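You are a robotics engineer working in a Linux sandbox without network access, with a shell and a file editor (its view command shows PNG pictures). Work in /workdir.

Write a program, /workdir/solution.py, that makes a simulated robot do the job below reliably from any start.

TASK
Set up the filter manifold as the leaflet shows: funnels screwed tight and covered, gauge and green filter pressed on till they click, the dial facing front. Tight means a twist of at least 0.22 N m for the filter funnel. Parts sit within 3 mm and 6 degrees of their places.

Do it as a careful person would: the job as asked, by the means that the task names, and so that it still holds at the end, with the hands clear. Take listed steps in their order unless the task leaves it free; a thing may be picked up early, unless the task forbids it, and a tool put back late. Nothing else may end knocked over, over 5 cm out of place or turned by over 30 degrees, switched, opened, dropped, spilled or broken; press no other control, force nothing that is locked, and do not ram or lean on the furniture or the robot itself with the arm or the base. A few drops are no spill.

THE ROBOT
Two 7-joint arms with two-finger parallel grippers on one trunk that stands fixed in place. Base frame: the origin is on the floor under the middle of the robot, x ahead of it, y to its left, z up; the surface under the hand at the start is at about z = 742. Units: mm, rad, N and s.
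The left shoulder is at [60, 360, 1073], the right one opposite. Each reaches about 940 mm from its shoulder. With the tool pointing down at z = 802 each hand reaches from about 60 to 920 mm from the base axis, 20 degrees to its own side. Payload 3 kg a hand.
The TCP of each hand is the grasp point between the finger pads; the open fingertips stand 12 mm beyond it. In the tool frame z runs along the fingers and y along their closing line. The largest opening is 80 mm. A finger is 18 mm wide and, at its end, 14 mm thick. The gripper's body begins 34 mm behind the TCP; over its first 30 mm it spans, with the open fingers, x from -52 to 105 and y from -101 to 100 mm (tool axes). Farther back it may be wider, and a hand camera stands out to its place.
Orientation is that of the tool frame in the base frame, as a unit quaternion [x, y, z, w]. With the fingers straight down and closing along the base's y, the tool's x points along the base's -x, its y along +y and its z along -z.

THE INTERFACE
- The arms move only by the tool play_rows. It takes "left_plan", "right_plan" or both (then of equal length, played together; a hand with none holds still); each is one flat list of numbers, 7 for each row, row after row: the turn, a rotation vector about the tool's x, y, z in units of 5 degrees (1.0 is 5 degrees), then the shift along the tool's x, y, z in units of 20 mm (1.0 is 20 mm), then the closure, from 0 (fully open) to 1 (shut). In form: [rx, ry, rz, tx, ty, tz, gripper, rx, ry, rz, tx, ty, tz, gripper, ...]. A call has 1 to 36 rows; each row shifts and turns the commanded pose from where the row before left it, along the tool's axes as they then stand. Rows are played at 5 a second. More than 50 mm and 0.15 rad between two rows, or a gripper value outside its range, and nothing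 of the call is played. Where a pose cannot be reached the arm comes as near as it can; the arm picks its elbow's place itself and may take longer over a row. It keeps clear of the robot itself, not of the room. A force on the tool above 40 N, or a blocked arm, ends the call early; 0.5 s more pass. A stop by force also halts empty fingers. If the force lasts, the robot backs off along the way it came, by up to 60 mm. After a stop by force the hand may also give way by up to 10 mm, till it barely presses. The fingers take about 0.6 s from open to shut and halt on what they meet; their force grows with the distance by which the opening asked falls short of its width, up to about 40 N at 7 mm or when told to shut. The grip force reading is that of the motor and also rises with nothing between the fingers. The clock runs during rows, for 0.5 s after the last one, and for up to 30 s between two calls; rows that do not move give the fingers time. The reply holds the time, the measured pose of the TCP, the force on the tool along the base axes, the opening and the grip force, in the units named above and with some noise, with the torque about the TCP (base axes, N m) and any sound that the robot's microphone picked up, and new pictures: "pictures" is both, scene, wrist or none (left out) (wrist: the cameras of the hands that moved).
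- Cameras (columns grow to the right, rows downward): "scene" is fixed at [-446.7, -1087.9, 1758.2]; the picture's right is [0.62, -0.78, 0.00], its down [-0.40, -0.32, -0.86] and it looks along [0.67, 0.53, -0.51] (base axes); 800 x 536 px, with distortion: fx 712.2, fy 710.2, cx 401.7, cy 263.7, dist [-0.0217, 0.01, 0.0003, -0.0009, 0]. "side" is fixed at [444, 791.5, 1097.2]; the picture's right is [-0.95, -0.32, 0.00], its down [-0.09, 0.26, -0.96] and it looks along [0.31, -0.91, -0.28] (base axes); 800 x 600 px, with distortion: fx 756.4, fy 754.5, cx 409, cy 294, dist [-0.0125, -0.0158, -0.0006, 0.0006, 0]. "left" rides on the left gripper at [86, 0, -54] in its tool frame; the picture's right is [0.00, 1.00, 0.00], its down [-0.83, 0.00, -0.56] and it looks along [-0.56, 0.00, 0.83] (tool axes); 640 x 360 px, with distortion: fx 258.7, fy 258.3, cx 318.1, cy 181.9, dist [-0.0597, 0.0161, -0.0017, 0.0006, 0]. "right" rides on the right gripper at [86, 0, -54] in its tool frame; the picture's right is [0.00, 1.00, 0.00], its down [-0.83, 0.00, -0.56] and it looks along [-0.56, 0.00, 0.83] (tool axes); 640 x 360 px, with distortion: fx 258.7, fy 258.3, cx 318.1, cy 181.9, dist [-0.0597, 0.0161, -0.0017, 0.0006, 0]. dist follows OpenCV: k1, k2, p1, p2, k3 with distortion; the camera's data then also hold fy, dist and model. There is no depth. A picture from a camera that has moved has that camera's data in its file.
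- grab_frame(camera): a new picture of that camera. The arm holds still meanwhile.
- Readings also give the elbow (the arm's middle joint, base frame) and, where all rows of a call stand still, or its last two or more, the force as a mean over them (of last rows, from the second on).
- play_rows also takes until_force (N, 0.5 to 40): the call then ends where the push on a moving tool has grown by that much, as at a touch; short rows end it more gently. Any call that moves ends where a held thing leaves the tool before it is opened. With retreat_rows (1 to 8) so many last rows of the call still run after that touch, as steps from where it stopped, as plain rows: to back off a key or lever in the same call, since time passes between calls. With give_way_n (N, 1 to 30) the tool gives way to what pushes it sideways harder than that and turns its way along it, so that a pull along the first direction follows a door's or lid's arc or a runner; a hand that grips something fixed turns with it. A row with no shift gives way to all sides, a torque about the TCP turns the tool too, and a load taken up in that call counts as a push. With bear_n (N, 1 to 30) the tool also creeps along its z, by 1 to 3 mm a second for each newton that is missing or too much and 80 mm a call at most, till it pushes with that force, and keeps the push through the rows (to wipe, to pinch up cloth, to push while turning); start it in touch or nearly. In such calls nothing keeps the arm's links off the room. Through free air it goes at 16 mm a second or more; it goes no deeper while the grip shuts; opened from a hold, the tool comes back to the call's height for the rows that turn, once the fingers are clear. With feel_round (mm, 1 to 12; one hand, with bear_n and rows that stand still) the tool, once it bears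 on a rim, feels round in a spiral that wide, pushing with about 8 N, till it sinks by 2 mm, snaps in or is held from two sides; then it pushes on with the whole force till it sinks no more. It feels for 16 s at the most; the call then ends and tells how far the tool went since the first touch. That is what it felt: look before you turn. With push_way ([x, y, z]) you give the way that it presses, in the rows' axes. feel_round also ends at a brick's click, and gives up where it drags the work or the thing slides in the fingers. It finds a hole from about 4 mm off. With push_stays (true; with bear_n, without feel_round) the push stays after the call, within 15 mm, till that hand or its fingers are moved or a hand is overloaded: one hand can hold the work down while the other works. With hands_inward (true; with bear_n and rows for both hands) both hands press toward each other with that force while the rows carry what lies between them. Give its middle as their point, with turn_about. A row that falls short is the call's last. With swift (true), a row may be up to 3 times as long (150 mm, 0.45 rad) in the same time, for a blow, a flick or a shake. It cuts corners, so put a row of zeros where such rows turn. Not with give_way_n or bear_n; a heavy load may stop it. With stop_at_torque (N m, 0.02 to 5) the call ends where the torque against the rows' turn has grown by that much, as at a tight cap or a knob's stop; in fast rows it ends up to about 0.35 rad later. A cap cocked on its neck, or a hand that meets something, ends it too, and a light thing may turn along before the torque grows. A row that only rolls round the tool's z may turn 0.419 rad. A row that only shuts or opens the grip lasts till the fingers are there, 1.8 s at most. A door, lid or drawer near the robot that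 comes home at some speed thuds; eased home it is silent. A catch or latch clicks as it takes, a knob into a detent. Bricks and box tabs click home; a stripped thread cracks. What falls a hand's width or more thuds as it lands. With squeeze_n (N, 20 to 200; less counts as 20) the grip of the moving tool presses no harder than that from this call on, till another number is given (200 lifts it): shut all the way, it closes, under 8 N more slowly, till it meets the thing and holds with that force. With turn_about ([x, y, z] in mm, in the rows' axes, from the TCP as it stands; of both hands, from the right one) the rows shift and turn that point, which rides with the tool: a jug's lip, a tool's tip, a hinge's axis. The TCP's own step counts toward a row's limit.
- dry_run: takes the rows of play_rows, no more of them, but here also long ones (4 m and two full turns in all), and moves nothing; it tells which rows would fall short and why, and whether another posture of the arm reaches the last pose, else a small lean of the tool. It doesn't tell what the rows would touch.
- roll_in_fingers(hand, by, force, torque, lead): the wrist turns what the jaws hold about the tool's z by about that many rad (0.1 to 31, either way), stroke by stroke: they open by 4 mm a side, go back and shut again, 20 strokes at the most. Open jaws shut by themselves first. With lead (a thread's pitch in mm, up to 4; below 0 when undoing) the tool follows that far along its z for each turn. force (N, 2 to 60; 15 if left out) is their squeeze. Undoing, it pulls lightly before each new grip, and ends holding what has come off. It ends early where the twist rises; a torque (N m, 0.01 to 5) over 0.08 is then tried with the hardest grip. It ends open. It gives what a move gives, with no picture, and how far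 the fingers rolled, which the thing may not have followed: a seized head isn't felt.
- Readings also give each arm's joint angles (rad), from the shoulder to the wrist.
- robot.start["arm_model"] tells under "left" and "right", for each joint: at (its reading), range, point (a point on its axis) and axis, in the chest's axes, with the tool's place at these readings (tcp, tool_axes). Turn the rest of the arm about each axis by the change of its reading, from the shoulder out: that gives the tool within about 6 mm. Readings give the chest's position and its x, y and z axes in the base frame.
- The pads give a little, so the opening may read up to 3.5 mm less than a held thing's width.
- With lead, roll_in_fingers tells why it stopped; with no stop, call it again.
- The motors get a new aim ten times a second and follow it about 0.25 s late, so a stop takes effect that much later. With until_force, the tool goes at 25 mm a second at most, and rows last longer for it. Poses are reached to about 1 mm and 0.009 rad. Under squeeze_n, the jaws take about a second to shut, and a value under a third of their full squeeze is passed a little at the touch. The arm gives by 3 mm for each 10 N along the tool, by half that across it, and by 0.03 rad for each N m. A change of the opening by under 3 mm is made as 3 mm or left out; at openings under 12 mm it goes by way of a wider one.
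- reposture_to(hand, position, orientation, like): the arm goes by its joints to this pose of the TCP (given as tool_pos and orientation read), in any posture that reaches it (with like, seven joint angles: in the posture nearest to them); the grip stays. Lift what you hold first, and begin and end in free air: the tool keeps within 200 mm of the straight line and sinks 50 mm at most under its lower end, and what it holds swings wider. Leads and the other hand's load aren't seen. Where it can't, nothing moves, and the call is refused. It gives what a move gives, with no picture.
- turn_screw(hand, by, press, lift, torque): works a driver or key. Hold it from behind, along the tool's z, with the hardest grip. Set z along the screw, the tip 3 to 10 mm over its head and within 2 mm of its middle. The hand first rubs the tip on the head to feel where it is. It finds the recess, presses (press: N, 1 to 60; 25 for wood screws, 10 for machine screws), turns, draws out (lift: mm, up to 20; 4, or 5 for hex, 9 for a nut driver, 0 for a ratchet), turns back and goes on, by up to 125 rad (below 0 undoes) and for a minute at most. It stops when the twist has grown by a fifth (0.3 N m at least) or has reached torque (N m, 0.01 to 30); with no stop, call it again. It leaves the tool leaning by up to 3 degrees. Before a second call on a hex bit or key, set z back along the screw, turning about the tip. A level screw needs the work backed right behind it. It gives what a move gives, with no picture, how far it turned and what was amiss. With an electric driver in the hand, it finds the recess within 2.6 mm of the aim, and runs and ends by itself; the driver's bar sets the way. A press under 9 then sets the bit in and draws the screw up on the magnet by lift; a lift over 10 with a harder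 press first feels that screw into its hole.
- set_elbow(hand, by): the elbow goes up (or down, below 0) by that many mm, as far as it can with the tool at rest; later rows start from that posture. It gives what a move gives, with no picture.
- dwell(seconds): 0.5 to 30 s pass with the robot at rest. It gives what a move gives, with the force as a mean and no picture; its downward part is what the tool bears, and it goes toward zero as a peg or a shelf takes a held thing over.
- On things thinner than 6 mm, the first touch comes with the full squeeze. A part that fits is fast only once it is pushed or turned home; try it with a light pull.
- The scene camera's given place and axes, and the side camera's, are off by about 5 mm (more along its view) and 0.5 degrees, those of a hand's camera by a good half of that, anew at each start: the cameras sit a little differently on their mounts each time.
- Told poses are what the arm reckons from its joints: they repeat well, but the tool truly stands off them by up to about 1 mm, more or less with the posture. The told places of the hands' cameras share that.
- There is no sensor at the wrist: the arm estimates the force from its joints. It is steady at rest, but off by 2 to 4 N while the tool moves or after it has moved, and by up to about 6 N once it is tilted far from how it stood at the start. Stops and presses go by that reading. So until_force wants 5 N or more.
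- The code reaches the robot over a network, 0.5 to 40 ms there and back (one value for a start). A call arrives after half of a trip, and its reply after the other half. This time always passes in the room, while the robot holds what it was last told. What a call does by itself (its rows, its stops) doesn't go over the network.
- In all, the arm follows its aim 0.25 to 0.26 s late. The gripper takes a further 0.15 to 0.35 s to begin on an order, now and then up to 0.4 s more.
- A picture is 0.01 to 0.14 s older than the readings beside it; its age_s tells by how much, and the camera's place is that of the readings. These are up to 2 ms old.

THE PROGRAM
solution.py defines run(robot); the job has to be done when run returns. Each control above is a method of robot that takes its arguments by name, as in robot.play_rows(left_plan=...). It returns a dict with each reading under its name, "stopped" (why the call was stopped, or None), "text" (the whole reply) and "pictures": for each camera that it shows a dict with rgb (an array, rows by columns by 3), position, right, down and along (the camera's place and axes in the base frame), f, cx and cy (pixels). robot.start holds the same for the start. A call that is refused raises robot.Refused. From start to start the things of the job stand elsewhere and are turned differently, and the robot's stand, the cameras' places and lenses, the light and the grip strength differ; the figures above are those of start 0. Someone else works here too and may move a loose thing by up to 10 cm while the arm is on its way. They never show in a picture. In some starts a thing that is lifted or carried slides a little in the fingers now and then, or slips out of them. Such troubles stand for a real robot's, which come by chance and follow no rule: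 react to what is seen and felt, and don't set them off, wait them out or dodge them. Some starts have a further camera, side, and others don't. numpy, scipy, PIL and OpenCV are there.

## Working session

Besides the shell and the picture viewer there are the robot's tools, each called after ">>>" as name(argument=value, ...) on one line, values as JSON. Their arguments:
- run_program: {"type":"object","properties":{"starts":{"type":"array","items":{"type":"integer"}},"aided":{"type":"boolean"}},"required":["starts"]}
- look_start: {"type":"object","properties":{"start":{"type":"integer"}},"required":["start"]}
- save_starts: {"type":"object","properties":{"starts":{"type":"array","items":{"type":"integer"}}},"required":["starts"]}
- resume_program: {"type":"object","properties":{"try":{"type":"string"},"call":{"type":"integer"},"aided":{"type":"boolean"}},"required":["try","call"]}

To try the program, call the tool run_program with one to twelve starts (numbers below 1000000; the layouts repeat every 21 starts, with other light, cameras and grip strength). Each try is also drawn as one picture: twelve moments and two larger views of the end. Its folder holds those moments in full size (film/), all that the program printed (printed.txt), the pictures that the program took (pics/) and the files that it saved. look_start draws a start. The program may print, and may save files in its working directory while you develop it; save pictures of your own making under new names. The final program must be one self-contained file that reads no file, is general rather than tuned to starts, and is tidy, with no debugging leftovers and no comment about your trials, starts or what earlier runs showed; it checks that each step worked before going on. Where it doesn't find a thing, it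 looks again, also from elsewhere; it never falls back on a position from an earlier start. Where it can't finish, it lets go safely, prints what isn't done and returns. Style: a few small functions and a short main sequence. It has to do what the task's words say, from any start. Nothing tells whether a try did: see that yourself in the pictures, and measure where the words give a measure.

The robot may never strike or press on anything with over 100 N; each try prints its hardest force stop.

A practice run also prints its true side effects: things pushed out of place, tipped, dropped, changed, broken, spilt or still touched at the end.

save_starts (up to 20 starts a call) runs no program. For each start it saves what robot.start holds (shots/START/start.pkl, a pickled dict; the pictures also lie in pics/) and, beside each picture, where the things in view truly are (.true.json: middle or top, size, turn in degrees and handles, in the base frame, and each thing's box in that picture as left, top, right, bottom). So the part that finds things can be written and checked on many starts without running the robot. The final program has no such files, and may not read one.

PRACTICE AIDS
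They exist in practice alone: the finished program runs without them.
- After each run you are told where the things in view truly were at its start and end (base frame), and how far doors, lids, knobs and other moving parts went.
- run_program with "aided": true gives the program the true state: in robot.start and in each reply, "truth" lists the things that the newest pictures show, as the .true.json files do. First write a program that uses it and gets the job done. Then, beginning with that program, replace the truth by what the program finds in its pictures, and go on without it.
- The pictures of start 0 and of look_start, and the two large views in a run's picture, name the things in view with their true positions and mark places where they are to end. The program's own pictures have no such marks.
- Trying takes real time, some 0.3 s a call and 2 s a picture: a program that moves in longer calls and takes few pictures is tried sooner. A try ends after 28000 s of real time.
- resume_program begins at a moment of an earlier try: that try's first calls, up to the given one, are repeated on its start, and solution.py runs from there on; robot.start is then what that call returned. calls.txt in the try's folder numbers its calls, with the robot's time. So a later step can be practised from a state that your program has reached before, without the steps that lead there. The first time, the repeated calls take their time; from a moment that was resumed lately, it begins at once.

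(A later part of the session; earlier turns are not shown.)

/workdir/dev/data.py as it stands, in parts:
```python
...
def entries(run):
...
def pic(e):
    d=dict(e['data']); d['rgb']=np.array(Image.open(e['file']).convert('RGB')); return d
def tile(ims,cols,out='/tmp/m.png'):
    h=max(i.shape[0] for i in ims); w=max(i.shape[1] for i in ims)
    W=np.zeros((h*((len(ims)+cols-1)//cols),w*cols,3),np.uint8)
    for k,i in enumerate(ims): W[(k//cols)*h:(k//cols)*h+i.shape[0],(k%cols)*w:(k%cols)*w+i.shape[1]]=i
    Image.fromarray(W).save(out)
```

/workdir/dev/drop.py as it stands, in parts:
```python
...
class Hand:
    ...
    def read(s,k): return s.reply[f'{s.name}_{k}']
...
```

View /tmp/m.png

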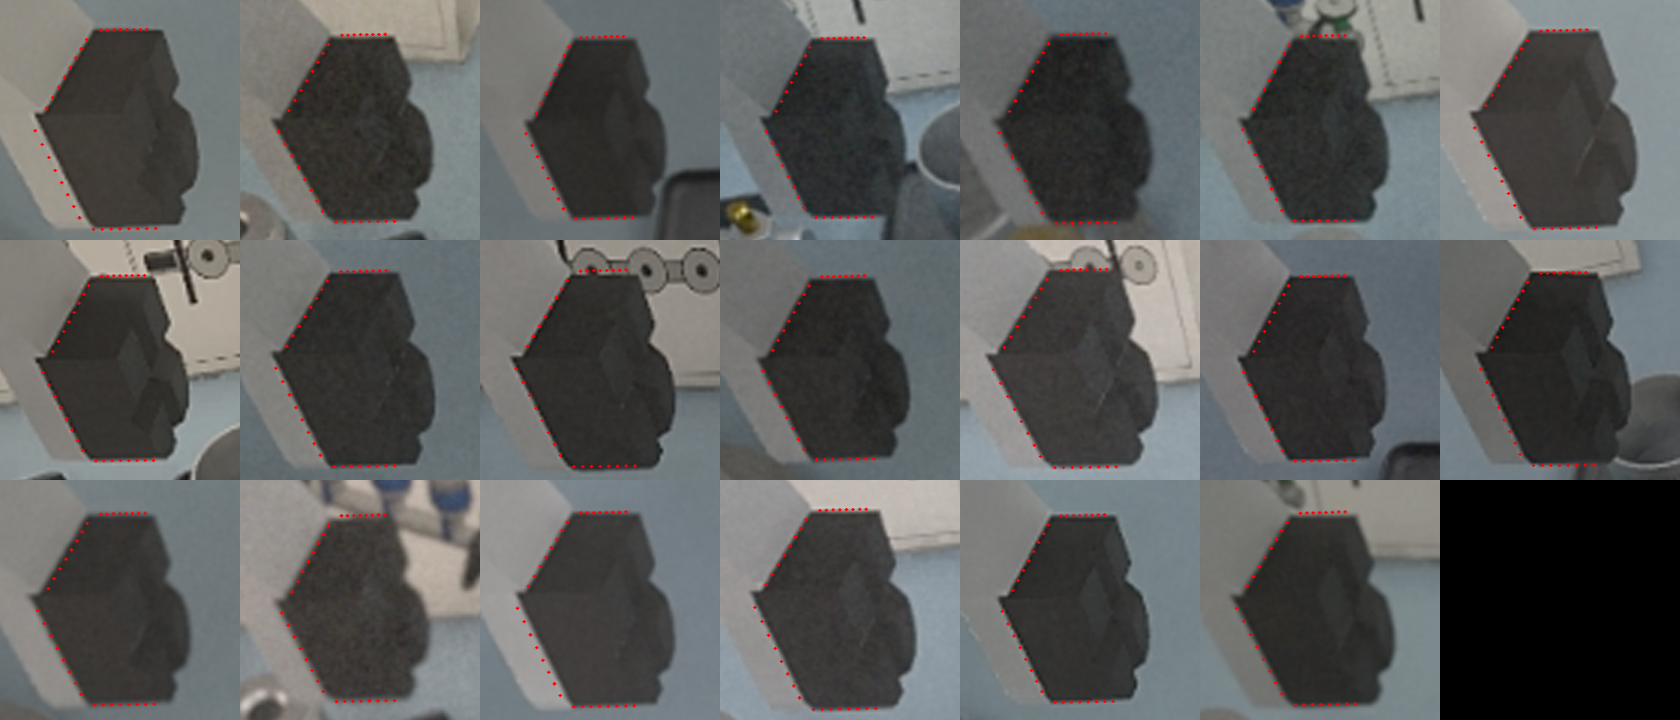

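```bash
cd /workdir && ls && ls dev src runs && cat dev/aided1.py
```

```text
dev
pics
runs
shots
solution.py
src
start0
dev:
aided1.py
cam.py
data.py
drop.py
e1.py
e2.py
e3.py
e4.py
e5.py
e6.py
e7.py
e8.py
lib0.py
mont.py
reach.py
vis.py

runs:
003_start8
004_start8
005_start8
006_start8
007_start8
008_start8
009_start8
010_start8
011_start8
012_start8
013_start0
013_start15
013_start2
013_start4
014_start1
014_start10
014_start12
014_start3
014_start5
014_start7

src:
a_vision.py
import numpy as np, json
np.set_printoptions(suppress=True)
from scipy.spatial.transform import Rotation as Rot
UP=np.array([0,0,1.])
def facing(heading,lean):
    return Rot.from_euler('ZY',[heading,180-lean],degrees=True)
def yawed(a): return Rot.from_euler('z',a,degrees=True)
class Trouble(Exception): pass
LOG=[]; N=[0]
class Hand:
    def __init__(s,robot,name,cell):
        s.robot,s.name,s.reply,s.cell=robot,name,robot.start,cell
        s.side=1 if name=='left' else -1
        s.shoulder=np.array([60,360*s.side,1073.]); s.closure=0.
        s.aim,s.aim_rot=s.pos,s.rot
    def read(s,k): return s.reply[f'{s.name}_{k}']
    pos=property(lambda s:np.array(s.read('tool_pos')))
    rot=property(lambda s:Rot.from_quat(s.read('orientation')))
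    def play(s,rows,tag='',**k):
        s.reply=l=s.robot.play_rows(**{s.name+'_plan':[float(x) for x in np.ravel(rows)]},**k); N[0]+=1
        for r in rows:
            s.aim=s.aim+s.aim_rot.apply(np.array(r[3:6])*20); s.aim_rot=s.aim_rot*Rot.from_rotvec(np.array(r[:3])*5,degrees=True)
        extra=[x[:150] for x in l['text'].split('\n') if not x.startswith(('left_','right_','chest','clock','truth')) and 'joints allow' not in x]
        print(N[0],tag,s.name[0],'t',l['clock'],s.pos,'d',(s.pos-s.aim).round(1),(s.rot*s.aim_rot.inv()).as_rotvec(degrees=True).round(1),'F',l.get(s.name+'_mean force',s.read('ft_force')),'T',s.read('wrist_torque'),'o',s.read('opening'),s.read('grip_force'),extra or '')
        if l.get('pictures'):
            LOG.append(dict(n=N[0],tag=tag,hand=s.name,pos=list(s.pos),quat=list(s.rot.as_quat()),opening=s.read('opening'),truth=l.get('truth',[]),cam=list(map(float,l['pictures'][s.name]['position']))))
            json.dump(LOG,open('log.json','w'))
            s.cell.truth=l.get('truth',[])
        if l['stopped'] or 'out of reach' in l['text']: s.aim,s.aim_rot=s.pos,s.rot
        return l
    def rows(s,path,step=35,turn=8):
        out=[];p0,R0=s.aim,s.aim_rot
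        for p,R in path:
            R=R0 if R is None else R
            d=np.array(p,float)-p0; w=(R0.inv()*R).as_rotvec(degrees=True)
            n=int(max(1,np.ceil(np.linalg.norm(d)/step),np.ceil(np.linalg.norm(w)/turn)))
            for i in range(n):
                out.append([*(w/n/5),*((R0*Rot.from_rotvec(w*i/n,degrees=True)).inv().apply(d/n)/20),s.closure])
            p0,R0=np.array(p,float),R
        return out
    def follow(s,path,step=35,turn=8,still=1,**k):
        rows=s.rows(path,step,turn)+[[0]*6+[s.closure]]*still
        while len(rows)>36:
            if s.play(rows[:36],**{a:b for a,b in k.items() if a!='pictures'})['stopped']: return s.reply
            rows=rows[36:]
        return s.play(rows,**k)
    def go(s,p,R=None,**k): return s.follow([(p,R)],**k)
    def jaws(s,opening,**k):
        s.closure=float(np.clip(1-opening/80,0,1)); return s.play([[0]*6+[s.closure]]*2,**{'tag':'jaws',**k})
    def stretch(s,p,R):
        z=R.apply(UP); v=p-207*z-s.shoulder; e=v-z*(v@z); return np.linalg.norm(v-88*e/np.linalg.norm(e))
def box(x,y,z,n=(3,3,2)): return np.array(np.meshgrid(*[np.linspace(*r,k) for r,k in zip((x,y,z),n)])).reshape(3,-1).T
def hull(opening):
    h=opening/2
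    f=np.r_[box((-9,9),(h,h+14),(12,12)),box((-10,10),(h+19,h+19),(-5,-5)),box((-11,11),(h+25,h+25),(-23,-34))]
    return np.r_[f,f*[1,-1,1],box((-22,22),(-101,101),(-34,-70),(3,15,2)),box((-52,-29),(-18,18),(-43,-80)),box((96,96),(-13,13),(-46,-46)),box((110,110),(-13,13),(-66,-66)),box((75,75),(-13,13),(-60,-60))]
KINDS={'gauge':dict(name='vacuum gauge',grip=45,width=44,radius=23,height=67,lean=15),
 'filter':dict(name='pump guard filter',grip=26,width=50,radius=25,height=48,lean=10),
 'support':dict(name='membrane support',grip=27,width=40,radius=20,height=26,lean=10),
 'funnel':dict(name='filter funnel',grip=72,width=58,radius=29,height=80,lean=25),
 'cover':dict(name='funnel cover',grip=26,width=16,radius=30,height=29,lean=10)}
class Part:
    def __init__(s,kind,pos,yaw): s.kind=kind; s.__dict__.update(KINDS[kind]); s.pos=pos; s.yaw=yaw; s.seat=None
def foot(t,h): return np.array([*t['centre'][:2],(t['centre'][2]-h/2+t['foot_top_z'][0]+t['foot_top_z'][1]-h)/3])
class Cell:
    def __init__(s,robot):
        s.left,s.right=Hand(robot,'left',s),Hand(robot,'right',s); s.parts=[]; s.table=742
    def other(s,h): return s.left if h is s.right else s.right
    def at(s,y,z,x=0): return s.M+yawed(s.yaw).apply([x,y,z])
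    def park(s,h):
        p=np.array([520,430*h.side,s.table+300])
        if np.linalg.norm(h.aim-p)>5: h.follow([([*h.aim[:2],max(h.aim[2],s.table+240)],None),(p,facing(0,0))],step=48,tag='park')
    def see_manifold(s):
        for t in s.truth:
            if t['name']=='filter manifold':
                M=np.array([*t['centre'][:2],t['foot_top_z'][0]])
                if hasattr(s,'M') and (np.linalg.norm(M-s.M)>1.5 or t['yaw']+90!=s.yaw): print('## manifold moved',M-s.M,t['yaw']+90-s.yaw)
                s.M,s.yaw,s.table=M,t['yaw']+90,M[2]
        for p in s.parts:
            if p.seat: p.pos=s.at(*p.seat)
    def survey(s):
        for h,y in ((s.left,230),(s.right,-430),(s.right,-110)):
            s.park(s.other(h))
            h.go([680,y,s.table+280],facing(0,-10),step=48,pictures='wrist',tag='survey')
            for t in s.truth:
                for k,d in KINDS.items():
                    if t['name']==d['name'] and all(np.linalg.norm(p.pos[:2]-t['centre'][:2])>10 for p in s.parts): s.parts.append(Part(k,foot(t,d['height']),t['yaw']+90))
            s.see_manifold()
        print('## found',len(s.parts),s.M,s.yaw)
    def posts(s,but):
        c=[(*p.pos[:2],p.radius,p.pos[2]+p.height) for p in s.parts if p is not but]
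        c+=[(*s.at(y,0)[:2],22,s.table+90) for y in (-81.5,0,81.5)]
        c+=[(*s.at(y,0)[:2],16,s.table+56) for y in range(-160,161,20)]
        c+=[(*s.at(y,0,x)[:2],10,s.table+56) for y in (-120,120) for x in (-50,-35,-20,20,35,50)]
        c+=[(*s.at(y,0,-30)[:2],12,s.table+70) for y in (-81.5,0,81.5)]
        return np.array(c)
    def clearance(s,p,R,opening,but):
        q=p+R.apply(hull(opening)); c=s.posts(but)
        d=np.linalg.norm(q[:,None,:2]-c[:,:2],axis=2)-c[:,2]; e=q[:,None,2]-c[:,3]
        far=np.linalg.norm(q[:,:2]-p[:2],axis=1)>70
        return min(np.maximum(d,e).min(),q[far,2].min()-s.table-21)
    def stance(s,h,part,p,lean,fixed=None):
        radial=np.degrees(np.arctan2(*(p-h.shoulder)[1::-1])); best=None
        for hd in ([fixed] if fixed is not None else np.arange(-60,61,5)):
            R=facing(hd,lean); c=s.clearance(p,R,part.width+14,part); st=h.stretch(p,R)
            cost=3*max(0,8-c)+.5*max(0,st-680)+20*max(0,st-705)+.02*abs(hd-radial/2)
            if best is None or cost<best[0]: best=(cost,hd,c,st)
        return best
    def plan(s,h,part,goal,yaw):
        g=part.kind=='gauge'; best=None
        for lean in range(part.lean,36,5):
            a=s.stance(h,part,part.pos+UP*part.grip,lean,part.yaw if g else None); b=s.stance(h,part,goal+UP*part.grip,lean,yaw if g else None)
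            cost=a[0]+b[0]+.4*(lean-part.lean)
            if best is None or cost<best[0]: best=(cost,lean,a,b)
        return best
    def travel(s,h,p,R,hang,**k):
        but=k.pop('but',None); z=max(p[2],h.aim[2]); c=s.posts(but); w=(h.aim_rot.inv()*R).as_rotvec(); pts=hull(80)
        for f in np.linspace(0,1,30):
            o=h.aim+(p-h.aim)*f; q=(h.aim_rot*Rot.from_rotvec(w*f)).apply(pts)
            if but: q=np.r_[q,box((-but.radius,but.radius),(-but.radius,but.radius),(-hang,-hang))]
            near=np.linalg.norm(q[:,None,:2]+o[:2]-c[:,:2],axis=2)-c[:,2]<15
            if near.any(): z=max(z,(c[:,3]-q[:,None,2])[near].max()+15)
        return h.follow([([*h.aim[:2],z],None),([*p[:2],z],R),(p,R)],**k)
    def see(s,part,near,maxd=1e9):
        c=[t for t in s.truth if t['name']==part.name and all(np.linalg.norm(q.pos[:2]-t['centre'][:2])>12 or abs(q.pos[2]-t['foot_top_z'][0])>12 for q in s.parts if q is not part and q.kind==part.kind)]
        if not c: return None
        t=min(c,key=lambda t:np.linalg.norm(foot(t,part.height)-near))
        return t if np.linalg.norm(foot(t,part.height)-near)<maxd else None
    def pick(s,h,part,goal,yaw):
        s.park(s.other(h))
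        for _ in range(4):
            cost,lean,a,b=s.plan(h,part,goal,yaw); R=facing(a[1],lean)
            print('## plan',part.kind,h.name,round(cost,1),lean,np.round(a,1),np.round(b,1))
            h.closure=1-min(80,part.width+24)/80
            s.travel(h,part.pos+UP*(part.height+65),R,25,pictures='wrist',tag='over '+part.kind); s.see_manifold()
            t=s.see(part,part.pos)
            if t is None:
                h.go(h.aim+[-60,0,120],facing(0,0),pictures='both',tag='search'); t=s.see(part,part.pos)
                if t is None: raise Trouble('not found')
            if t['tilt']>20: raise Trouble('toppled %s'%t)
            d=foot(t,part.height)-part.pos; part.pos=part.pos+d; part.yaw=t['yaw']+90
            if np.linalg.norm(d)<4: break
            print('## MOVED',part.kind,d,t)
        p=part.pos+UP*part.grip
        h.go(p+UP*25,pictures='wrist',tag='near '+part.kind,step=20)
        t=s.see(part,part.pos,4)
        if t is None: print('## LATE MOVE'); h.go(p+UP*80); return s.pick(h,part,goal,yaw)
        h.go(p+(h.aim-h.pos),step=10,tag='at '+part.kind)
        h.jaws(0,pictures='wrist',tag='grip '+part.kind)
        if abs(h.read('opening')-part.width)>5: raise Trouble('grip')
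        s.inhand(h,part)
        h.go(h.aim+UP*22,step=6,still=0,tag='lift '+part.kind)
        if h.reply['stopped']: s.inhand(h,part)
        return facing(b[1],lean),lean,b[1]
    def inhand(s,h,part):
        if not h.reply.get('pictures'): h.play([[0]*6+[h.closure]]*8,pictures='both',tag='relook')
        t=s.see(part,h.pos-UP*part.grip)
        if h.read('opening')<part.width-6:
            h.go([h.aim[0]-80,h.aim[1],s.table+260],facing(0,0),pictures='wrist',tag='lost',still=10)
            raise Trouble('LOST %s'%s.see(part,h.pos-UP*260))
        off=foot(t,part.height)-h.pos
        print('## inhand',part.kind,h.rot.inv().apply(np.array(t['centre'])-h.pos).round(1),t['tilt'],t['yaw'])
        return off
    def bring(s,h,part,where,R,gap):
        s.travel(h,where()+UP*(part.grip+gap+35),R,max(part.grip,25),but=part,step=30,pictures='wrist',tag='above '+part.kind); off=s.inhand(h,part); s.see_manifold()
        if np.linalg.norm((where()-h.pos)[:2])>8: return s.bring(h,part,where,R,gap)
        for g in (gap+12,gap+4):
            h.go(where()+UP*g-off+(h.aim-h.pos),step=6,pictures='wrist',tag='hover '+part.kind); off=s.inhand(h,part); s.see_manifold()
        h.go(where()-UP*4-off+(h.aim-h.pos),step=1.5,until_force=6,pictures='wrist',tag='touch '+part.kind)
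        off=s.inhand(h,part); print('## touch',part.kind,(h.pos+off-where()).round(1))
    def release(s,h,part,where):
        h.jaws(part.width+12,tag='open '+part.kind); part.pos=where()
        h.go(h.aim+UP*(part.height-part.grip+55),step=20,pictures='wrist',tag='done '+part.kind); s.see_manifold()
        t=s.see(part,where()); print('## placed',part.kind,(foot(t,part.height)-where()).round(1),t['tilt'],t['yaw']+90-s.yaw)
    def mount(s,kind,y,z,gap):
        part=min((p for p in s.parts if p.kind==kind and not p.seat),key=lambda p:p.pos[0]); where=lambda:s.at(y,z); s.now=part
        cost,h=min(((s.plan(h,part,where(),s.yaw)[0],h) for h in (s.left,s.right)),key=lambda c:c[0])
        if cost>14:
            h=s.left if part.pos[1]>0 else s.right
            spot=np.array([s.M[0]-185,np.clip(s.M[1]+30,-130,0),s.table])
            R,_,_=s.pick(h,part,spot,0); s.bring(h,part,lambda:spot,R,2); s.release(h,part,lambda:spot); h=s.other(h)
        R,lean,hd=s.pick(h,part,where(),s.yaw)
        if kind=='funnel':
            ok=[a for a in range(-40,86,5) if h.stretch(where()+UP*part.grip,facing(a,lean))<700 and s.clearance(where()+UP*(part.grip-6),facing(a,lean),66,part)>2]
            runs=np.split(ok,np.where(np.diff(ok)>5)[0]+1); run_=max(runs,key=len); hi=run_[-1]; lo=max(run_[0],hi-90); R=facing(hi,lean); print('## range',runs)
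        s.bring(h,part,where,R,gap)
        if kind in('gauge','filter'):
            F0=np.array(h.read('ft_force'))
            for i in range(16):
                if 'snap' in h.reply['text']: break
                h.go(h.aim-UP*3+.2*(h.read('ft_force')-F0)*[1,1,0],step=1.5,still=2,tag='press')
                if h.read('ft_force')[2]>33: break
            print('## snap' if 'snap' in h.reply['text'] else '## NO SNAP',h.read('ft_force'))
            h.go([*h.aim[:2],h.pos[2]-1],step=5)
        if kind=='funnel':
            total=0;stops=0
            for i in range(30):
                p=s.at(y,z+part.grip-.7-min(6,(total+hi-lo)/120))
                r=h.go(p,facing(lo,lean),turn=3 if total+hi-lo<660 else 1.5,stop_at_torque=.55,tag='stroke')
                ey=h.rot.apply([0,1,0]); total+=hi-np.degrees(np.arctan2(-ey[0],ey[1]))
                h.jaws(66,pictures='wrist' if r['stopped'] or i in(0,4) else 'none',tag='screw'); t=s.see(part,where()); s.see_manifold(); print('## screw',round(total),t['yaw'],t['foot_top_z'][0]-s.table,t['tilt'],bool(r['stopped']))
                stops=stops+1 if r['stopped'] else 0
                if stops>=2 or total>900: break
                h.go(s.at(y,z+part.grip-min(6,total/120)),facing(hi,lean),still=0,tag='back'); h.jaws(0)
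            z-=6
        s.release(h,part,where); part.seat=(y,z)
def run(robot):
    c=Cell(robot)
    try:
        c.survey()
        for job in [('gauge',152,56,14),('filter',-152,56,14)]+[(kind,y,z,gap) for kind,z,gap in (('support',74,16),('funnel',86,14),('cover',155,5)) for y in (81.5,0,-81.5)]:
            if job[0]=='cover' and not any(p.kind=='funnel' and p.seat and p.seat[0]==job[1] for p in c.parts): continue
            try: c.mount(*job)
            except Trouble as e: print('## TROUBLE',e); c.parts.remove(c.now)
        print('## ALL DONE')
    except Trouble as e: print('## TROUBLE',e)
    c.park(c.left); c.park(c.right)
    c.right.go([680,-110,c.table+280],facing(0,0),pictures='both',tag='final')
```

```bash
cd /workdir && cat src/a_vision.py && cat dev/vis.py dev/data.py
```

```text
import cv2
import numpy as np
from scipy.spatial.transform import Rotation as Rot

X, Y, Z = np.eye(3)
UPRIGHT = Rot.identity()


def unit(v):
    return v / np.maximum(np.linalg.norm(v, axis=-1, keepdims=True), 1e-9)


def turned(yaw, tilt=0, spin=0):
    return Rot.from_euler('ZYZ', [yaw, tilt, spin], degrees=True)


def grid(*ranges):
    return np.stack(np.meshgrid(*ranges, indexing='ij'), -1).reshape(-1, len(ranges)).astype(float)


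# ---------------------------------------------------------------- shapes

class Lathe:
    """A solid of revolution. Each profile row is: radius, height, whether that circle
    shows as an edge, and the colour of the face from there to the next row."""

    def __init__(self, profile, origin=(0, 0, 0), axis=Z):
        self.profile, self.origin, self.axis = profile, np.array(origin, float), np.array(axis, float)
        self.r, self.z, self.sharp = np.array([row[:3] for row in profile], float).T

    def placed(self, pos, rot=UPRIGHT):
        return Lathe(self.profile, pos + rot.apply(self.origin), rot.apply(self.axis))

    def frame(self, eye):
        """The eye's distance from the axis and its height, and axes whose first points at it."""
        way = eye - self.origin + [1e-3, 2e-3, 3e-3]
        out = way - self.axis * (way @ self.axis)
        return np.linalg.norm(out), way @ self.axis, np.array([unit(out), np.cross(self.axis, unit(out)), self.axis])

    def edges(self, eye, pitch):
        """Points and tangents along the sharp circles and the outline."""
        far, high, axes = self.frame(eye)
        points, tangents = [np.zeros((0, 3))], [np.zeros((0, 3))]
        for r, z in zip(self.r[self.sharp > 0], self.z[self.sharp > 0]):
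            a = np.linspace(0, 2 * np.pi, max(4, int(2 * np.pi * r / pitch)), endpoint=False)
            points.append(np.c_[r * np.cos(a), r * np.sin(a), 0 * a + z])
            tangents.append(np.c_[-np.sin(a), np.cos(a), 0 * a])
        for r, z, dr, dz in zip(self.r, self.z, np.diff(self.r), np.diff(self.z)):
            c = (r + dr * (high - z) / dz) / far if dz > 2.5 else 2
            if abs(c) < 0.95:
                n = max(1, round(np.hypot(dr, dz) / pitch))
                for side in (1, -1):
                    out = np.array([c, side * np.sqrt(1 - c * c), 0])
                    along = dr * out + dz * Z
                    points.append(r * out + z * Z + np.outer((np.arange(n) + 0.5) / n, along))
                    tangents.append(np.tile(unit(along), (n, 1)))
        return self.origin + np.vstack(points) @ axes, np.vstack(tangents) @ axes

    def patches(self, eye):
        """Points on the coloured faces, each with its colour."""
        axes = self.frame(eye)[2]
        a = np.radians([0, 25, -25, 50, -50, 100, -100, 155, -155])
        out = np.c_[np.cos(a), np.sin(a), 0 * a]
        return [(point, low[3]) for low, high in zip(self.profile, self.profile[1:]) if len(low) > 3
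                for f in (0.3, 0.7)
                for point in self.origin + ((low[0] + f * (high[0] - low[0])) * out
                                            + (low[1] + f * (high[1] - low[1])) * Z) @ axes]

    def hides(self, points, eye):
        """Which of the points have this solid between them and the eye."""
        far, high, axes = self.frame(eye)
        p = (points - self.origin) @ axes.T
        way = unit([far, 0, high] - p)
        p, way = p[:, None], way[:, None]
        rise = np.where(np.diff(self.z) == 0, 0.01, np.diff(self.z))
        slope = np.diff(self.r) / rise
        r, dr = self.r[:-1] - 0.2 + slope * (p[..., 2] - self.z[:-1]), slope * way[..., 2]
        a = (way[..., :2] ** 2).sum(-1) - dr * dr
        b = (way[..., :2] * p[..., :2]).sum(-1) - r * dr
        c = (p[..., :2] ** 2).sum(-1) - r * r
        with np.errstate(invalid='ignore', divide='ignore'):
            t = (-b + np.array([1, -1])[:, None, None] * np.sqrt(b * b - a * c)) / a
            share = (p[..., 2] + t * way[..., 2] - self.z[:-1]) / rise
            return ((t > 1) & (share >= 0) & (share <= 1)).any(axis=(0, 2))


def unhidden(lathes, points, eye):
    return ~np.any([lathe.hides(points, eye) for lathe in lathes], axis=0)


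# ---------------------------------------------------------------- pictures

# Straight edges of a black finger pad in tool axes, y counted outward from its gripping face.
PAD_EDGES = np.array([[(8.75, 9.0, 10), (8.75, 9.0, -1.5)], [(8.75, 0.5, 11.7), (8.75, 8, 11.7)],
                      [(-8.75, 6.5, -3.2), (-8.75, 1, -3.2)], [(7, 7.7, -3), (-7, 7.7, -3)]])
FINGER = [grid((-10, 10), (-1, 15), (13, -5)),
          np.r_[grid((-10, 10), (6, 16), (-3,)), grid((-12, 12), (9, 27), (-23, -40))]]


class View:
    """A hand camera's picture, with the camera's place corrected by its mounting error."""

    def __init__(self, picture, tool_pos, tool_rot, opening, mount):
        self.picture, self.tool_pos, self.tool_rot, self.opening = picture, tool_pos, tool_rot, opening
        self.image = cv2.GaussianBlur(np.asarray(picture['rgb'], np.float32), (0, 0), 0.8)
        self.slopes = [cv2.Sobel(self.image, -1, *d, scale=1 / 8) for d in ((1, 0), (0, 1))]
        self.grain = 0.5 + 2 * np.median(np.linalg.norm(self.slopes[0][::3, ::3], axis=2))
        self.size = np.array(self.image.shape[1::-1])
        self.remount(mount)

    def remount(self, mount):
        self.eye = self.picture['position'] + self.tool_rot.apply(mount[:3])
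        self.axes = Rot.from_rotvec(self.tool_rot.apply(mount[3:])).apply(
            [self.picture[k] for k in ('right', 'down', 'along')])

    def project(self, points):
        p = (points - self.eye) @ self.axes.T
        depth = np.maximum(p[..., 2], 0.3 * np.hypot(p[..., 0], p[..., 1]) + 1)
        x, y = p[..., 0] / depth, p[..., 1] / depth
        lens = self.picture
        k1, k2, p1, p2, k3 = lens.get('dist', np.zeros(5))
        r = np.minimum(x * x + y * y, 3)
        gain = 1 + r * (k1 + r * (k2 + r * k3))
        return np.stack([lens['cx'] + lens['f'] * (x * gain + 2 * p1 * x * y + p2 * (r + 2 * x * x)),
                         lens['cy'] + lens.get('fy', lens['f']) * (y * gain + 2 * p2 * x * y + p1 * (r + 2 * y * y))], -1)

    def on_finger(self, points, side):
        return self.tool_pos + self.tool_rot.apply((points + Y * self.opening / 2) * [1, side, 1])

    def shows(self, points):
        """Which points lie inside the picture and not behind a finger."""
        mask = np.zeros(self.image.shape[:2], np.uint8)
        for block in FINGER:
            for side in (1, -1):
                cv2.fillConvexPoly(mask, cv2.convexHull(self.project(self.on_finger(block, side)).astype(np.int32)), 1)
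        pixels = self.project(points)
        local = (points - self.tool_pos) @ self.tool_rot.as_matrix()
        behind = (self.at(mask, pixels) > 0) & (abs(local[..., 1]) > self.opening / 2 - 1) & (local[..., 0] < 9)
        return ((pixels > 3) & (pixels < self.size - 4)).all(-1) & ~behind

    def at(self, layer, pixels):
        p = np.clip(np.rint(pixels), 0, self.size - 1).astype(int)
        return layer[p[..., 1], p[..., 0]]

    def normals(self, points, tangents):
        pixels = self.project(points)
        return pixels, unit(self.project(points + 0.1 * tangents) - pixels)[:, ::-1] * [1, -1]

    def across(self, pixels, normals, steps):
        """The picture's colour slope along each normal, at these steps from each pixel."""
        spots = (pixels[:, None] + steps[:, None] * normals[:, None]).astype(np.float32)
        dx, dy = [cv2.remap(s, spots, None, cv2.INTER_CUBIC) for s in self.slopes]
        nx, ny = normals.T[:, :, None, None]
        return dx * nx + dy * ny, dx * ny - dy * nx

    def nearest_edges(self, pixels, normals, reach):
        """How far along each normal the likeliest edge lies, and how clear it is (0 to 1)."""
        steps = np.arange(-round(4 * reach) - 1, round(4 * reach) + 2) / 2
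        slope, aside = np.linalg.norm(self.across(pixels, normals, steps), axis=-1)
        left, mid, right = slope[:, :-2], slope[:, 1:-1], slope[:, 2:]
        clear = (mid > left) * (mid >= right) * mid ** 2 / (mid ** 2 + 6 * aside[:, 1:-1] ** 2 + self.grain ** 2)
        best = np.argmax(clear * np.sqrt(mid) * np.exp(-0.5 * (steps[1:-1] / reach) ** 2), 1)
        left, mid, right, clear = [a[np.arange(len(best)), best] for a in (left, mid, right, clear)]
        return steps[best + 1] + np.clip(0.25 * (right - left) / (2 * mid - left - right + 1e-6), -0.25, 0.25), clear

    def equations(self, points, tangents, pivot, reach):
        """Rows that tie a small shift and turn of the points to the edges found near them."""
        pixels, normals = self.normals(points, tangents)
        offsets, clear = self.nearest_edges(pixels, normals, reach)
        shift = np.stack([((self.project(points + 0.1 * way) - pixels) * normals).sum(1) * 10 for way in (X, Y, Z)], 1)
        return np.c_[shift, np.cross(points - pivot, shift)], offsets, clear


def robust_step(rows, offsets, clear, reach, moved, slack):
    """The step that best meets the edges; `slack` is how far each value may stray from its first guess."""
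    step, prior = np.zeros(len(slack)), np.diag(1 / np.square(slack))
    for scale in (reach, reach / 2, reach / 2.5):
        weight = clear / (1 + ((offsets - rows @ step) / scale) ** 2)
        step = np.linalg.solve(rows.T * weight @ rows + prior, rows.T * weight @ offsets - prior @ moved)
    return step


def pad_edges(view):
    share = np.linspace(0, 1, 8)[:, None, None]
    points = (PAD_EDGES[:, 0] * (1 - share) + PAD_EDGES[:, 1] * share).reshape(-1, 3)
    tangents = np.tile(unit(PAD_EDGES[:, 1] - PAD_EDGES[:, 0]), (8, 1))
    return (np.vstack([view.on_finger(points, side) for side in (1, -1)]),
            np.vstack([view.tool_rot.apply(tangents * [side, 1, side]) for side in (1, -1)]))


def calibrate(views):
    """The camera's mounting error (shift and turn in tool axes), from where it sees the finger pads."""
    shifts = grid(np.arange(-12, 13, 1.5), np.arange(-12, 12.1, 0.75), np.arange(-12, 12.1, 0.75))
    score = 0
    for view in views:
        view.remount(np.zeros(6))
        points, tangents = pad_edges(view)
        normals = view.normals(points, tangents)[1]
        slopes = cv2.GaussianBlur(np.dstack([s.mean(2) for s in view.slopes]), (0, 0), 1)
        slope = (view.at(slopes, view.project(points - view.tool_rot.apply(shifts)[:, None])) * normals).sum(-1)
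        score = score + np.tanh(slope / 5).mean(1)
    mount = np.r_[shifts[np.argmax(score)], 0, 0, 0]
    for reach in (3, 2, 1, 1):
        parts = []
        for view in views:
            view.remount(mount)
            rows, offsets, clear = view.equations(*pad_edges(view), view.eye, reach)
            parts.append((-rows @ np.kron(np.eye(2), view.tool_rot.as_matrix()), offsets, clear))
        mount = mount + robust_step(*map(np.concatenate, zip(*parts)), reach, mount, [5] * 3 + [0.005] * 3)
    for view in views:
        view.remount(mount)
    return mount
import sys,os,pickle; sys.path[:0]=['/workdir/dev','/workdir/src']
from data import *
exec(open('/workdir/src/a_vision.py').read())
if os.path.exists('/workdir/src/b_models.py'): exec(open('/workdir/src/b_models.py').read())
np.set_printoptions(suppress=True,precision=2,linewidth=200)
def view(e,mount=np.zeros(6)): return View(pic(e),np.array(e['pos']),Rot.from_quat(e['quat']),e['opening'],mount)
def draw(v,pts,s=3,col=(255,0,0),im=None,gain=1.4):
    if im is None: im=cv2.resize((255*(v.picture['rgb']/255.)**(1/gain)).astype(np.uint8),None,fx=s,fy=s,interpolation=cv2.INTER_CUBIC)
    for p in v.project(pts): cv2.circle(im,tuple(np.rint(((p+.5)*s-.5)*4).astype(int).tolist()),4,col,-1,cv2.LINE_AA,2)
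    return im
def crop(v,im,P,s,w,h):
    u=np.rint((v.project(P)+.5)*s).astype(int); im=np.pad(im,((h,h),(w,w),(0,0))); u=np.clip(u,0,v.size*s)
    return im[u[1]+h//2:u[1]+h//2+h,u[0]+w//2:u[0]+w//2+w][::-1,::-1].copy()
def rect(v,o,ex,ey,xr,yr,s=10,g=5,gain=1.6):
    xs=np.arange(xr[0],xr[1],1/s); ys=np.arange(yr[1],yr[0],-1/s)
    uv=v.project(np.array(o,float)+xs[None,:,None]*ex+ys[:,None,None]*ey).astype(np.float32)
    im=cv2.remap(v.picture['rgb'],uv,None,cv2.INTER_CUBIC); im=(255*(im/255.)**(1/gain)).astype(np.uint8)
    for x in range(int(np.ceil(xr[0]/g))*g,int(xr[1]),g):
        for y in range(int(np.ceil(yr[0]/g))*g,int(yr[1]),g): cv2.circle(im,(int((x-xr[0])*s),int((yr[1]-y)*s)),1,(255,0,0),-1)
        if x%(2*g)==0: cv2.putText(im,str(x),(int((x-xr[0])*s)-8,12),0,.4,(255,255,0))
    for y in range(int(np.ceil(yr[0]/g))*g,int(yr[1]),g): cv2.putText(im,str(y),(0,int((yr[1]-y)*s)+4),0,.4,(255,255,0))
    return im
RUNS=sorted(glob.glob('/workdir/runs/01[34]*'))
def mounts(fresh=False):
    if not fresh and os.path.exists('/tmp/mounts.pkl'): return pickle.load(open('/tmp/mounts.pkl','rb'))
    M={}
    for r in RUNS:
        E=entries(r)
        for h in ('left','right'):
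            es=[e for e in E if e['hand']==h and e['tag']=='survey'][:2]+[e for e in E if e['hand']==h and e['tag'] in('over cover','over support')][:1]
            M[r,h]=calibrate([view(e) for e in es])
    pickle.dump(M,open('/tmp/mounts.pkl','wb')); return M
import json,glob,numpy as np,sys
from PIL import Image
from scipy.spatial.transform import Rotation as Rot
def entries(run):
    L=json.load(open(run+'/log.json')); out=[]
    files=[(f,json.load(open(f))) for f in sorted(glob.glob(run+'/pics/*_left.json')+glob.glob(run+'/pics/*_right.json'),key=lambda f:int(f.split('/')[-1].split('_')[0]))]
    i=0
    for e in L:
        for j in range(i,len(files)):
            f,d=files[j]
            if e['hand'] in f and np.abs(np.array(d['position'])-e['cam']).max()<.06:
                e['file']=f[:-5]+'.png'; e['data']=d; e['run']=run; out.append(e); i=j+1; break
    return out
def pic(e):
    d=dict(e['data']); d['rgb']=np.array(Image.open(e['file']).convert('RGB')); return d
def tile(ims,cols,out='/tmp/m.png'):
    h=max(i.shape[0] for i in ims); w=max(i.shape[1] for i in ims)
    W=np.zeros((h*((len(ims)+cols-1)//cols),w*cols,3),np.uint8)
    for k,i in enumerate(ims): W[(k//cols)*h:(k//cols)*h+i.shape[0],(k%cols)*w:(k%cols)*w+i.shape[1]]=i
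    Image.fromarray(W).save(out)
```

View /workdir/start0/pics/000_side.png

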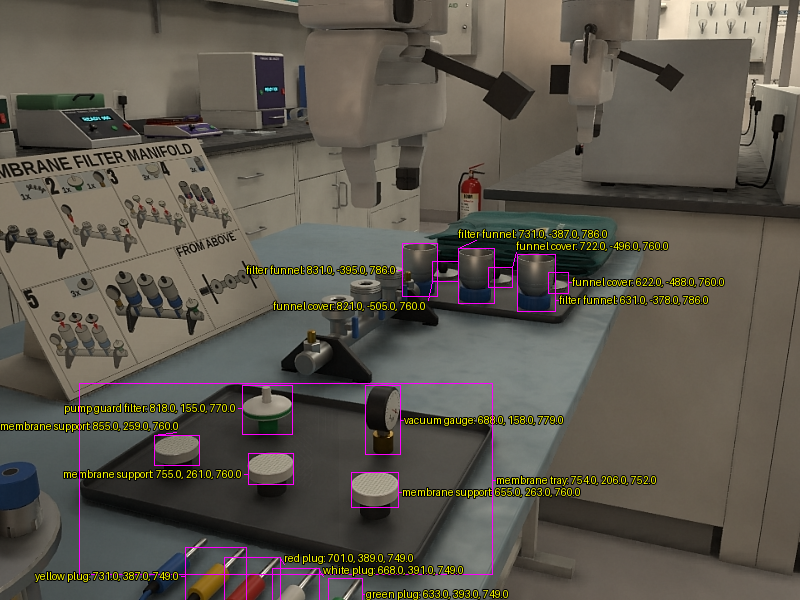

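```bash
cd /workdir && cat > /tmp/a.py <<'E'
exec(open('dev/vis.py').read())
ims=[]
for r in ['runs/013_start2','runs/013_start15','runs/014_start3']:
    E=entries(r)
    ims+=[pic(e)['rgb'] for e in E if e['tag']=='survey']
tile(ims,3)
E=entries('runs/013_start2')
print([(e['n'],e['tag'],e['hand'][0]) for e in E])
print(json.dumps(E[2]['truth']))
ims=[pic(e)['rgb'] for e in E if e['tag'] in('over gauge','near gauge','grip gauge','above gauge','hover gauge','done gauge')]
ims+=[pic(e)['rgb'] for e in E if e['tag'] in('over funnel','near funnel','grip funnel','above funnel','hover funnel')][6:11]
tile(ims,3,'/tmp/m2.png')
E
python3 /tmp/a.py
```

```text
[(2, 'survey', 'l'), (4, 'survey', 'r'), (5, 'survey', 'r'), (6, 'over gauge', 'r'), (7, 'near gauge', 'r'), (9, 'grip gauge', 'r'), (11, 'above gauge', 'r'), (12, 'hover gauge', 'r'), (13, 'hover gauge', 'r'), (14, 'touch gauge', 'r'), (22, 'done gauge', 'r'), (24, 'over filter', 'l'), (25, 'near filter', 'l'), (27, 'grip filter', 'l'), (29, 'above filter', 'l'), (30, 'hover filter', 'l'), (31, 'hover filter', 'l'), (32, 'touch filter', 'l'), (34, 'done filter', 'l'), (36, 'over filter', 'r'), (37, 'over filter', 'r'), (38, 'over filter', 'r'), (39, 'near filter', 'r'), (41, 'grip filter', 'r'), (43, 'above filter', 'r'), (44, 'hover filter', 'r'), (45, 'hover filter', 'r'), (46, 'touch filter', 'r'), (54, 'done filter', 'r'), (55, 'over support', 'r'), (56, 'near support', 'r'), (58, 'grip support', 'r'), (60, 'above support', 'r'), (61, 'hover support', 'r'), (62, 'hover support', 'r'), (63, 'touch support', 'r'), (65, 'done support', 'r'), (67, 'over support', 'l'), (68, 'near support', 'l'), (70, 'grip support', 'l'), (72, 'above support', 'l'), (73, 'hover support', 'l'), (74, 'hover support', 'l'), (75, 'touch support',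 'l'), (77, 'done support', 'l'), (79, 'over support', 'r'), (80, 'near support', 'r'), (82, 'grip support', 'r'), (84, 'above support', 'r'), (85, 'hover support', 'r'), (86, 'hover support', 'r'), (87, 'touch support', 'r'), (89, 'done support', 'r'), (91, 'over support', 'l'), (92, 'near support', 'l'), (94, 'grip support', 'l'), (96, 'above support', 'l'), (97, 'hover support', 'l'), (98, 'hover support', 'l'), (99, 'touch support', 'l'), (101, 'done support', 'l'), (103, 'over support', 'r'), (104, 'near support', 'r'), (106, 'grip support', 'r'), (108, 'above support', 'r'), (109, 'hover support', 'r'), (110, 'hover support', 'r'), (111, 'touch support', 'r'), (113, 'done support', 'r'), (114, 'over funnel', 'r'), (115, 'near funnel', 'r'), (117, 'grip funnel', 'r'), (119, 'above funnel', 'r'), (120, 'hover funnel', 'r'), (121, 'hover funnel', 'r'), (122, 'touch funnel', 'r'), (124, 'screw', 'r'), (140, 'screw', 'r'), (157, 'screw', 'r'), (161, 'screw', 'r'), (163, 'done funnel', 'r'), (164, 'over funnel', 'r'), (165, 'near funnel', 'r'), (167, 'grip funnel', 'r'), (169, 'above funnel', 'r'), (170, 'hover funnel', 'r'), (171, 'hover funnel', 'r'), (172, 'touch funnel', 'r'), (174, 'screw', 'r'), (190, 'screw', 'r'), (215, 'screw', 'r'), (219, 'screw', 'r'), (221, 'done funnel', 'r'), (222, 'over funnel', 'r'), (223, 'near funnel', 'r'), (225, 'grip funnel', 'r'), (227, 'above funnel', 'r'), (228, 'hover funnel', 'r'), (229, 'hover funnel', 'r'), (230, 'touch funnel', 'r'), (232, 'screw', 'r'), (248, 'screw', 'r'), (273, 'screw', 'r'), (277, 'screw', 'r'), (279, 'done funnel', 'r'), (280, 'over cover', 'r'), (281, 'near cover', 'r'), (283, 'grip cover', 'r'), (285, 'above cover', 'r'), (286, 'hover cover', 'r'), (287, 'hover cover', 'r'), (288, 'touch cover', 'r'),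 (290, 'done cover', 'r'), (291, 'over cover', 'r'), (292, 'near cover', 'r'), (294, 'grip cover', 'r'), (296, 'above cover', 'r'), (297, 'hover cover', 'r'), (298, 'hover cover', 'r'), (299, 'touch cover', 'r'), (301, 'done cover', 'r'), (302, 'over cover', 'r'), (303, 'near cover', 'r'), (305, 'grip cover', 'r'), (307, 'above cover', 'r'), (308, 'hover cover', 'r'), (309, 'hover cover', 'r'), (310, 'touch cover', 'r'), (312, 'done cover', 'r'), (314, 'final', 'r')]
[{"name": "membrane support", "centre": [653.0, 191.0, 760.0], "size": [40.0, 40.0, 26.0], "yaw": -95.0, "tilt": 0, "foot_top_z": [747.0, 773.0]}, {"name": "funnel cover", "centre": [613.0, -556.0, 760.0], "size": [60.0, 60.0, 29.0], "yaw": -96.0, "tilt": 0, "foot_top_z": [746.0, 775.0]}, {"name": "membrane support", "centre": [753.0, 183.0, 760.0], "size": [40.0, 40.0, 26.0], "yaw": -95.0, "tilt": 0, "foot_top_z": [747.0, 773.0]}, {"name": "funnel cover", "centre": [712.0, -566.0, 760.0], "size": [60.0, 60.0, 29.0], "yaw": -96.0, "tilt": 0, "foot_top_z": [746.0, 775.0]}, {"name": "membrane support", "centre": [852.0, 174.0, 760.0], "size": [40.0, 40.0, 26.0], "yaw": -95.0, "tilt": 0, "foot_top_z": [747.0, 773.0]}, {"name": "funnel cover", "centre": [812.0, -577.0, 760.0], "size": [60.0, 60.0, 29.0], "yaw": -96.0, "tilt": 0, "foot_top_z": [746.0, 775.0]}, {"name": "filter funnel", "centre": [625.0, -446.0, 786.0], "size": [58.0, 58.0, 80.0], "yaw": -96.0, "tilt": 0, "foot_top_z": [746.0, 826.0]}, {"name": "filter funnel", "centre": [724.0, -457.0, 786.0], "size": [58.0, 58.0, 80.0], "yaw": -96.0, "tilt": 0, "foot_top_z": [746.0, 826.0]}, {"name": "filter funnel", "centre": [823.0, -467.0, 786.0], "size": [58.0, 58.0, 80.0], "yaw": -96.0, "tilt": 0, "foot_top_z": [746.0, 826.0]}, {"name": "vacuum gauge", "centre":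 [679.0, 84.0, 779.0], "size": [44.0, 20.0, 67.0], "yaw": -95.0, "tilt": 0, "foot_top_z": [746.0, 813.0]}, {"name": "pump guard filter", "centre": [809.0, 73.0, 770.0], "size": [50.0, 50.0, 48.0], "yaw": -95.0, "tilt": 0, "foot_top_z": [746.0, 794.0]}, {"name": "filter manifold", "centre": [811.0, -205.0, 787.0], "size": [344.0, 124.0, 90.0], "yaw": -96.0, "tilt": 0, "foot_top_z": [742.0, 832.0]}, {"name": "green plug", "centre": [650.0, 325.0, 749.0], "size": [15.0, 15.0, 70.0], "yaw": -6.0, "tilt": 90, "foot_top_z": [741.0, 758.0]}, {"name": "white plug", "centre": [685.0, 322.0, 749.0], "size": [15.0, 15.0, 70.0], "yaw": -6.0, "tilt": 90, "foot_top_z": [741.0, 758.0]}, {"name": "red plug", "centre": [718.0, 318.0, 749.0], "size": [15.0, 15.0, 70.0], "yaw": -6.0, "tilt": 90, "foot_top_z": [741.0, 758.0]}, {"name": "membrane tray", "centre": [748.0, 128.0, 752.0], "size": [250.0, 320.0, 21.0], "yaw": -95.0, "tilt": 0, "foot_top_z": [742.0, 763.0]}]
```

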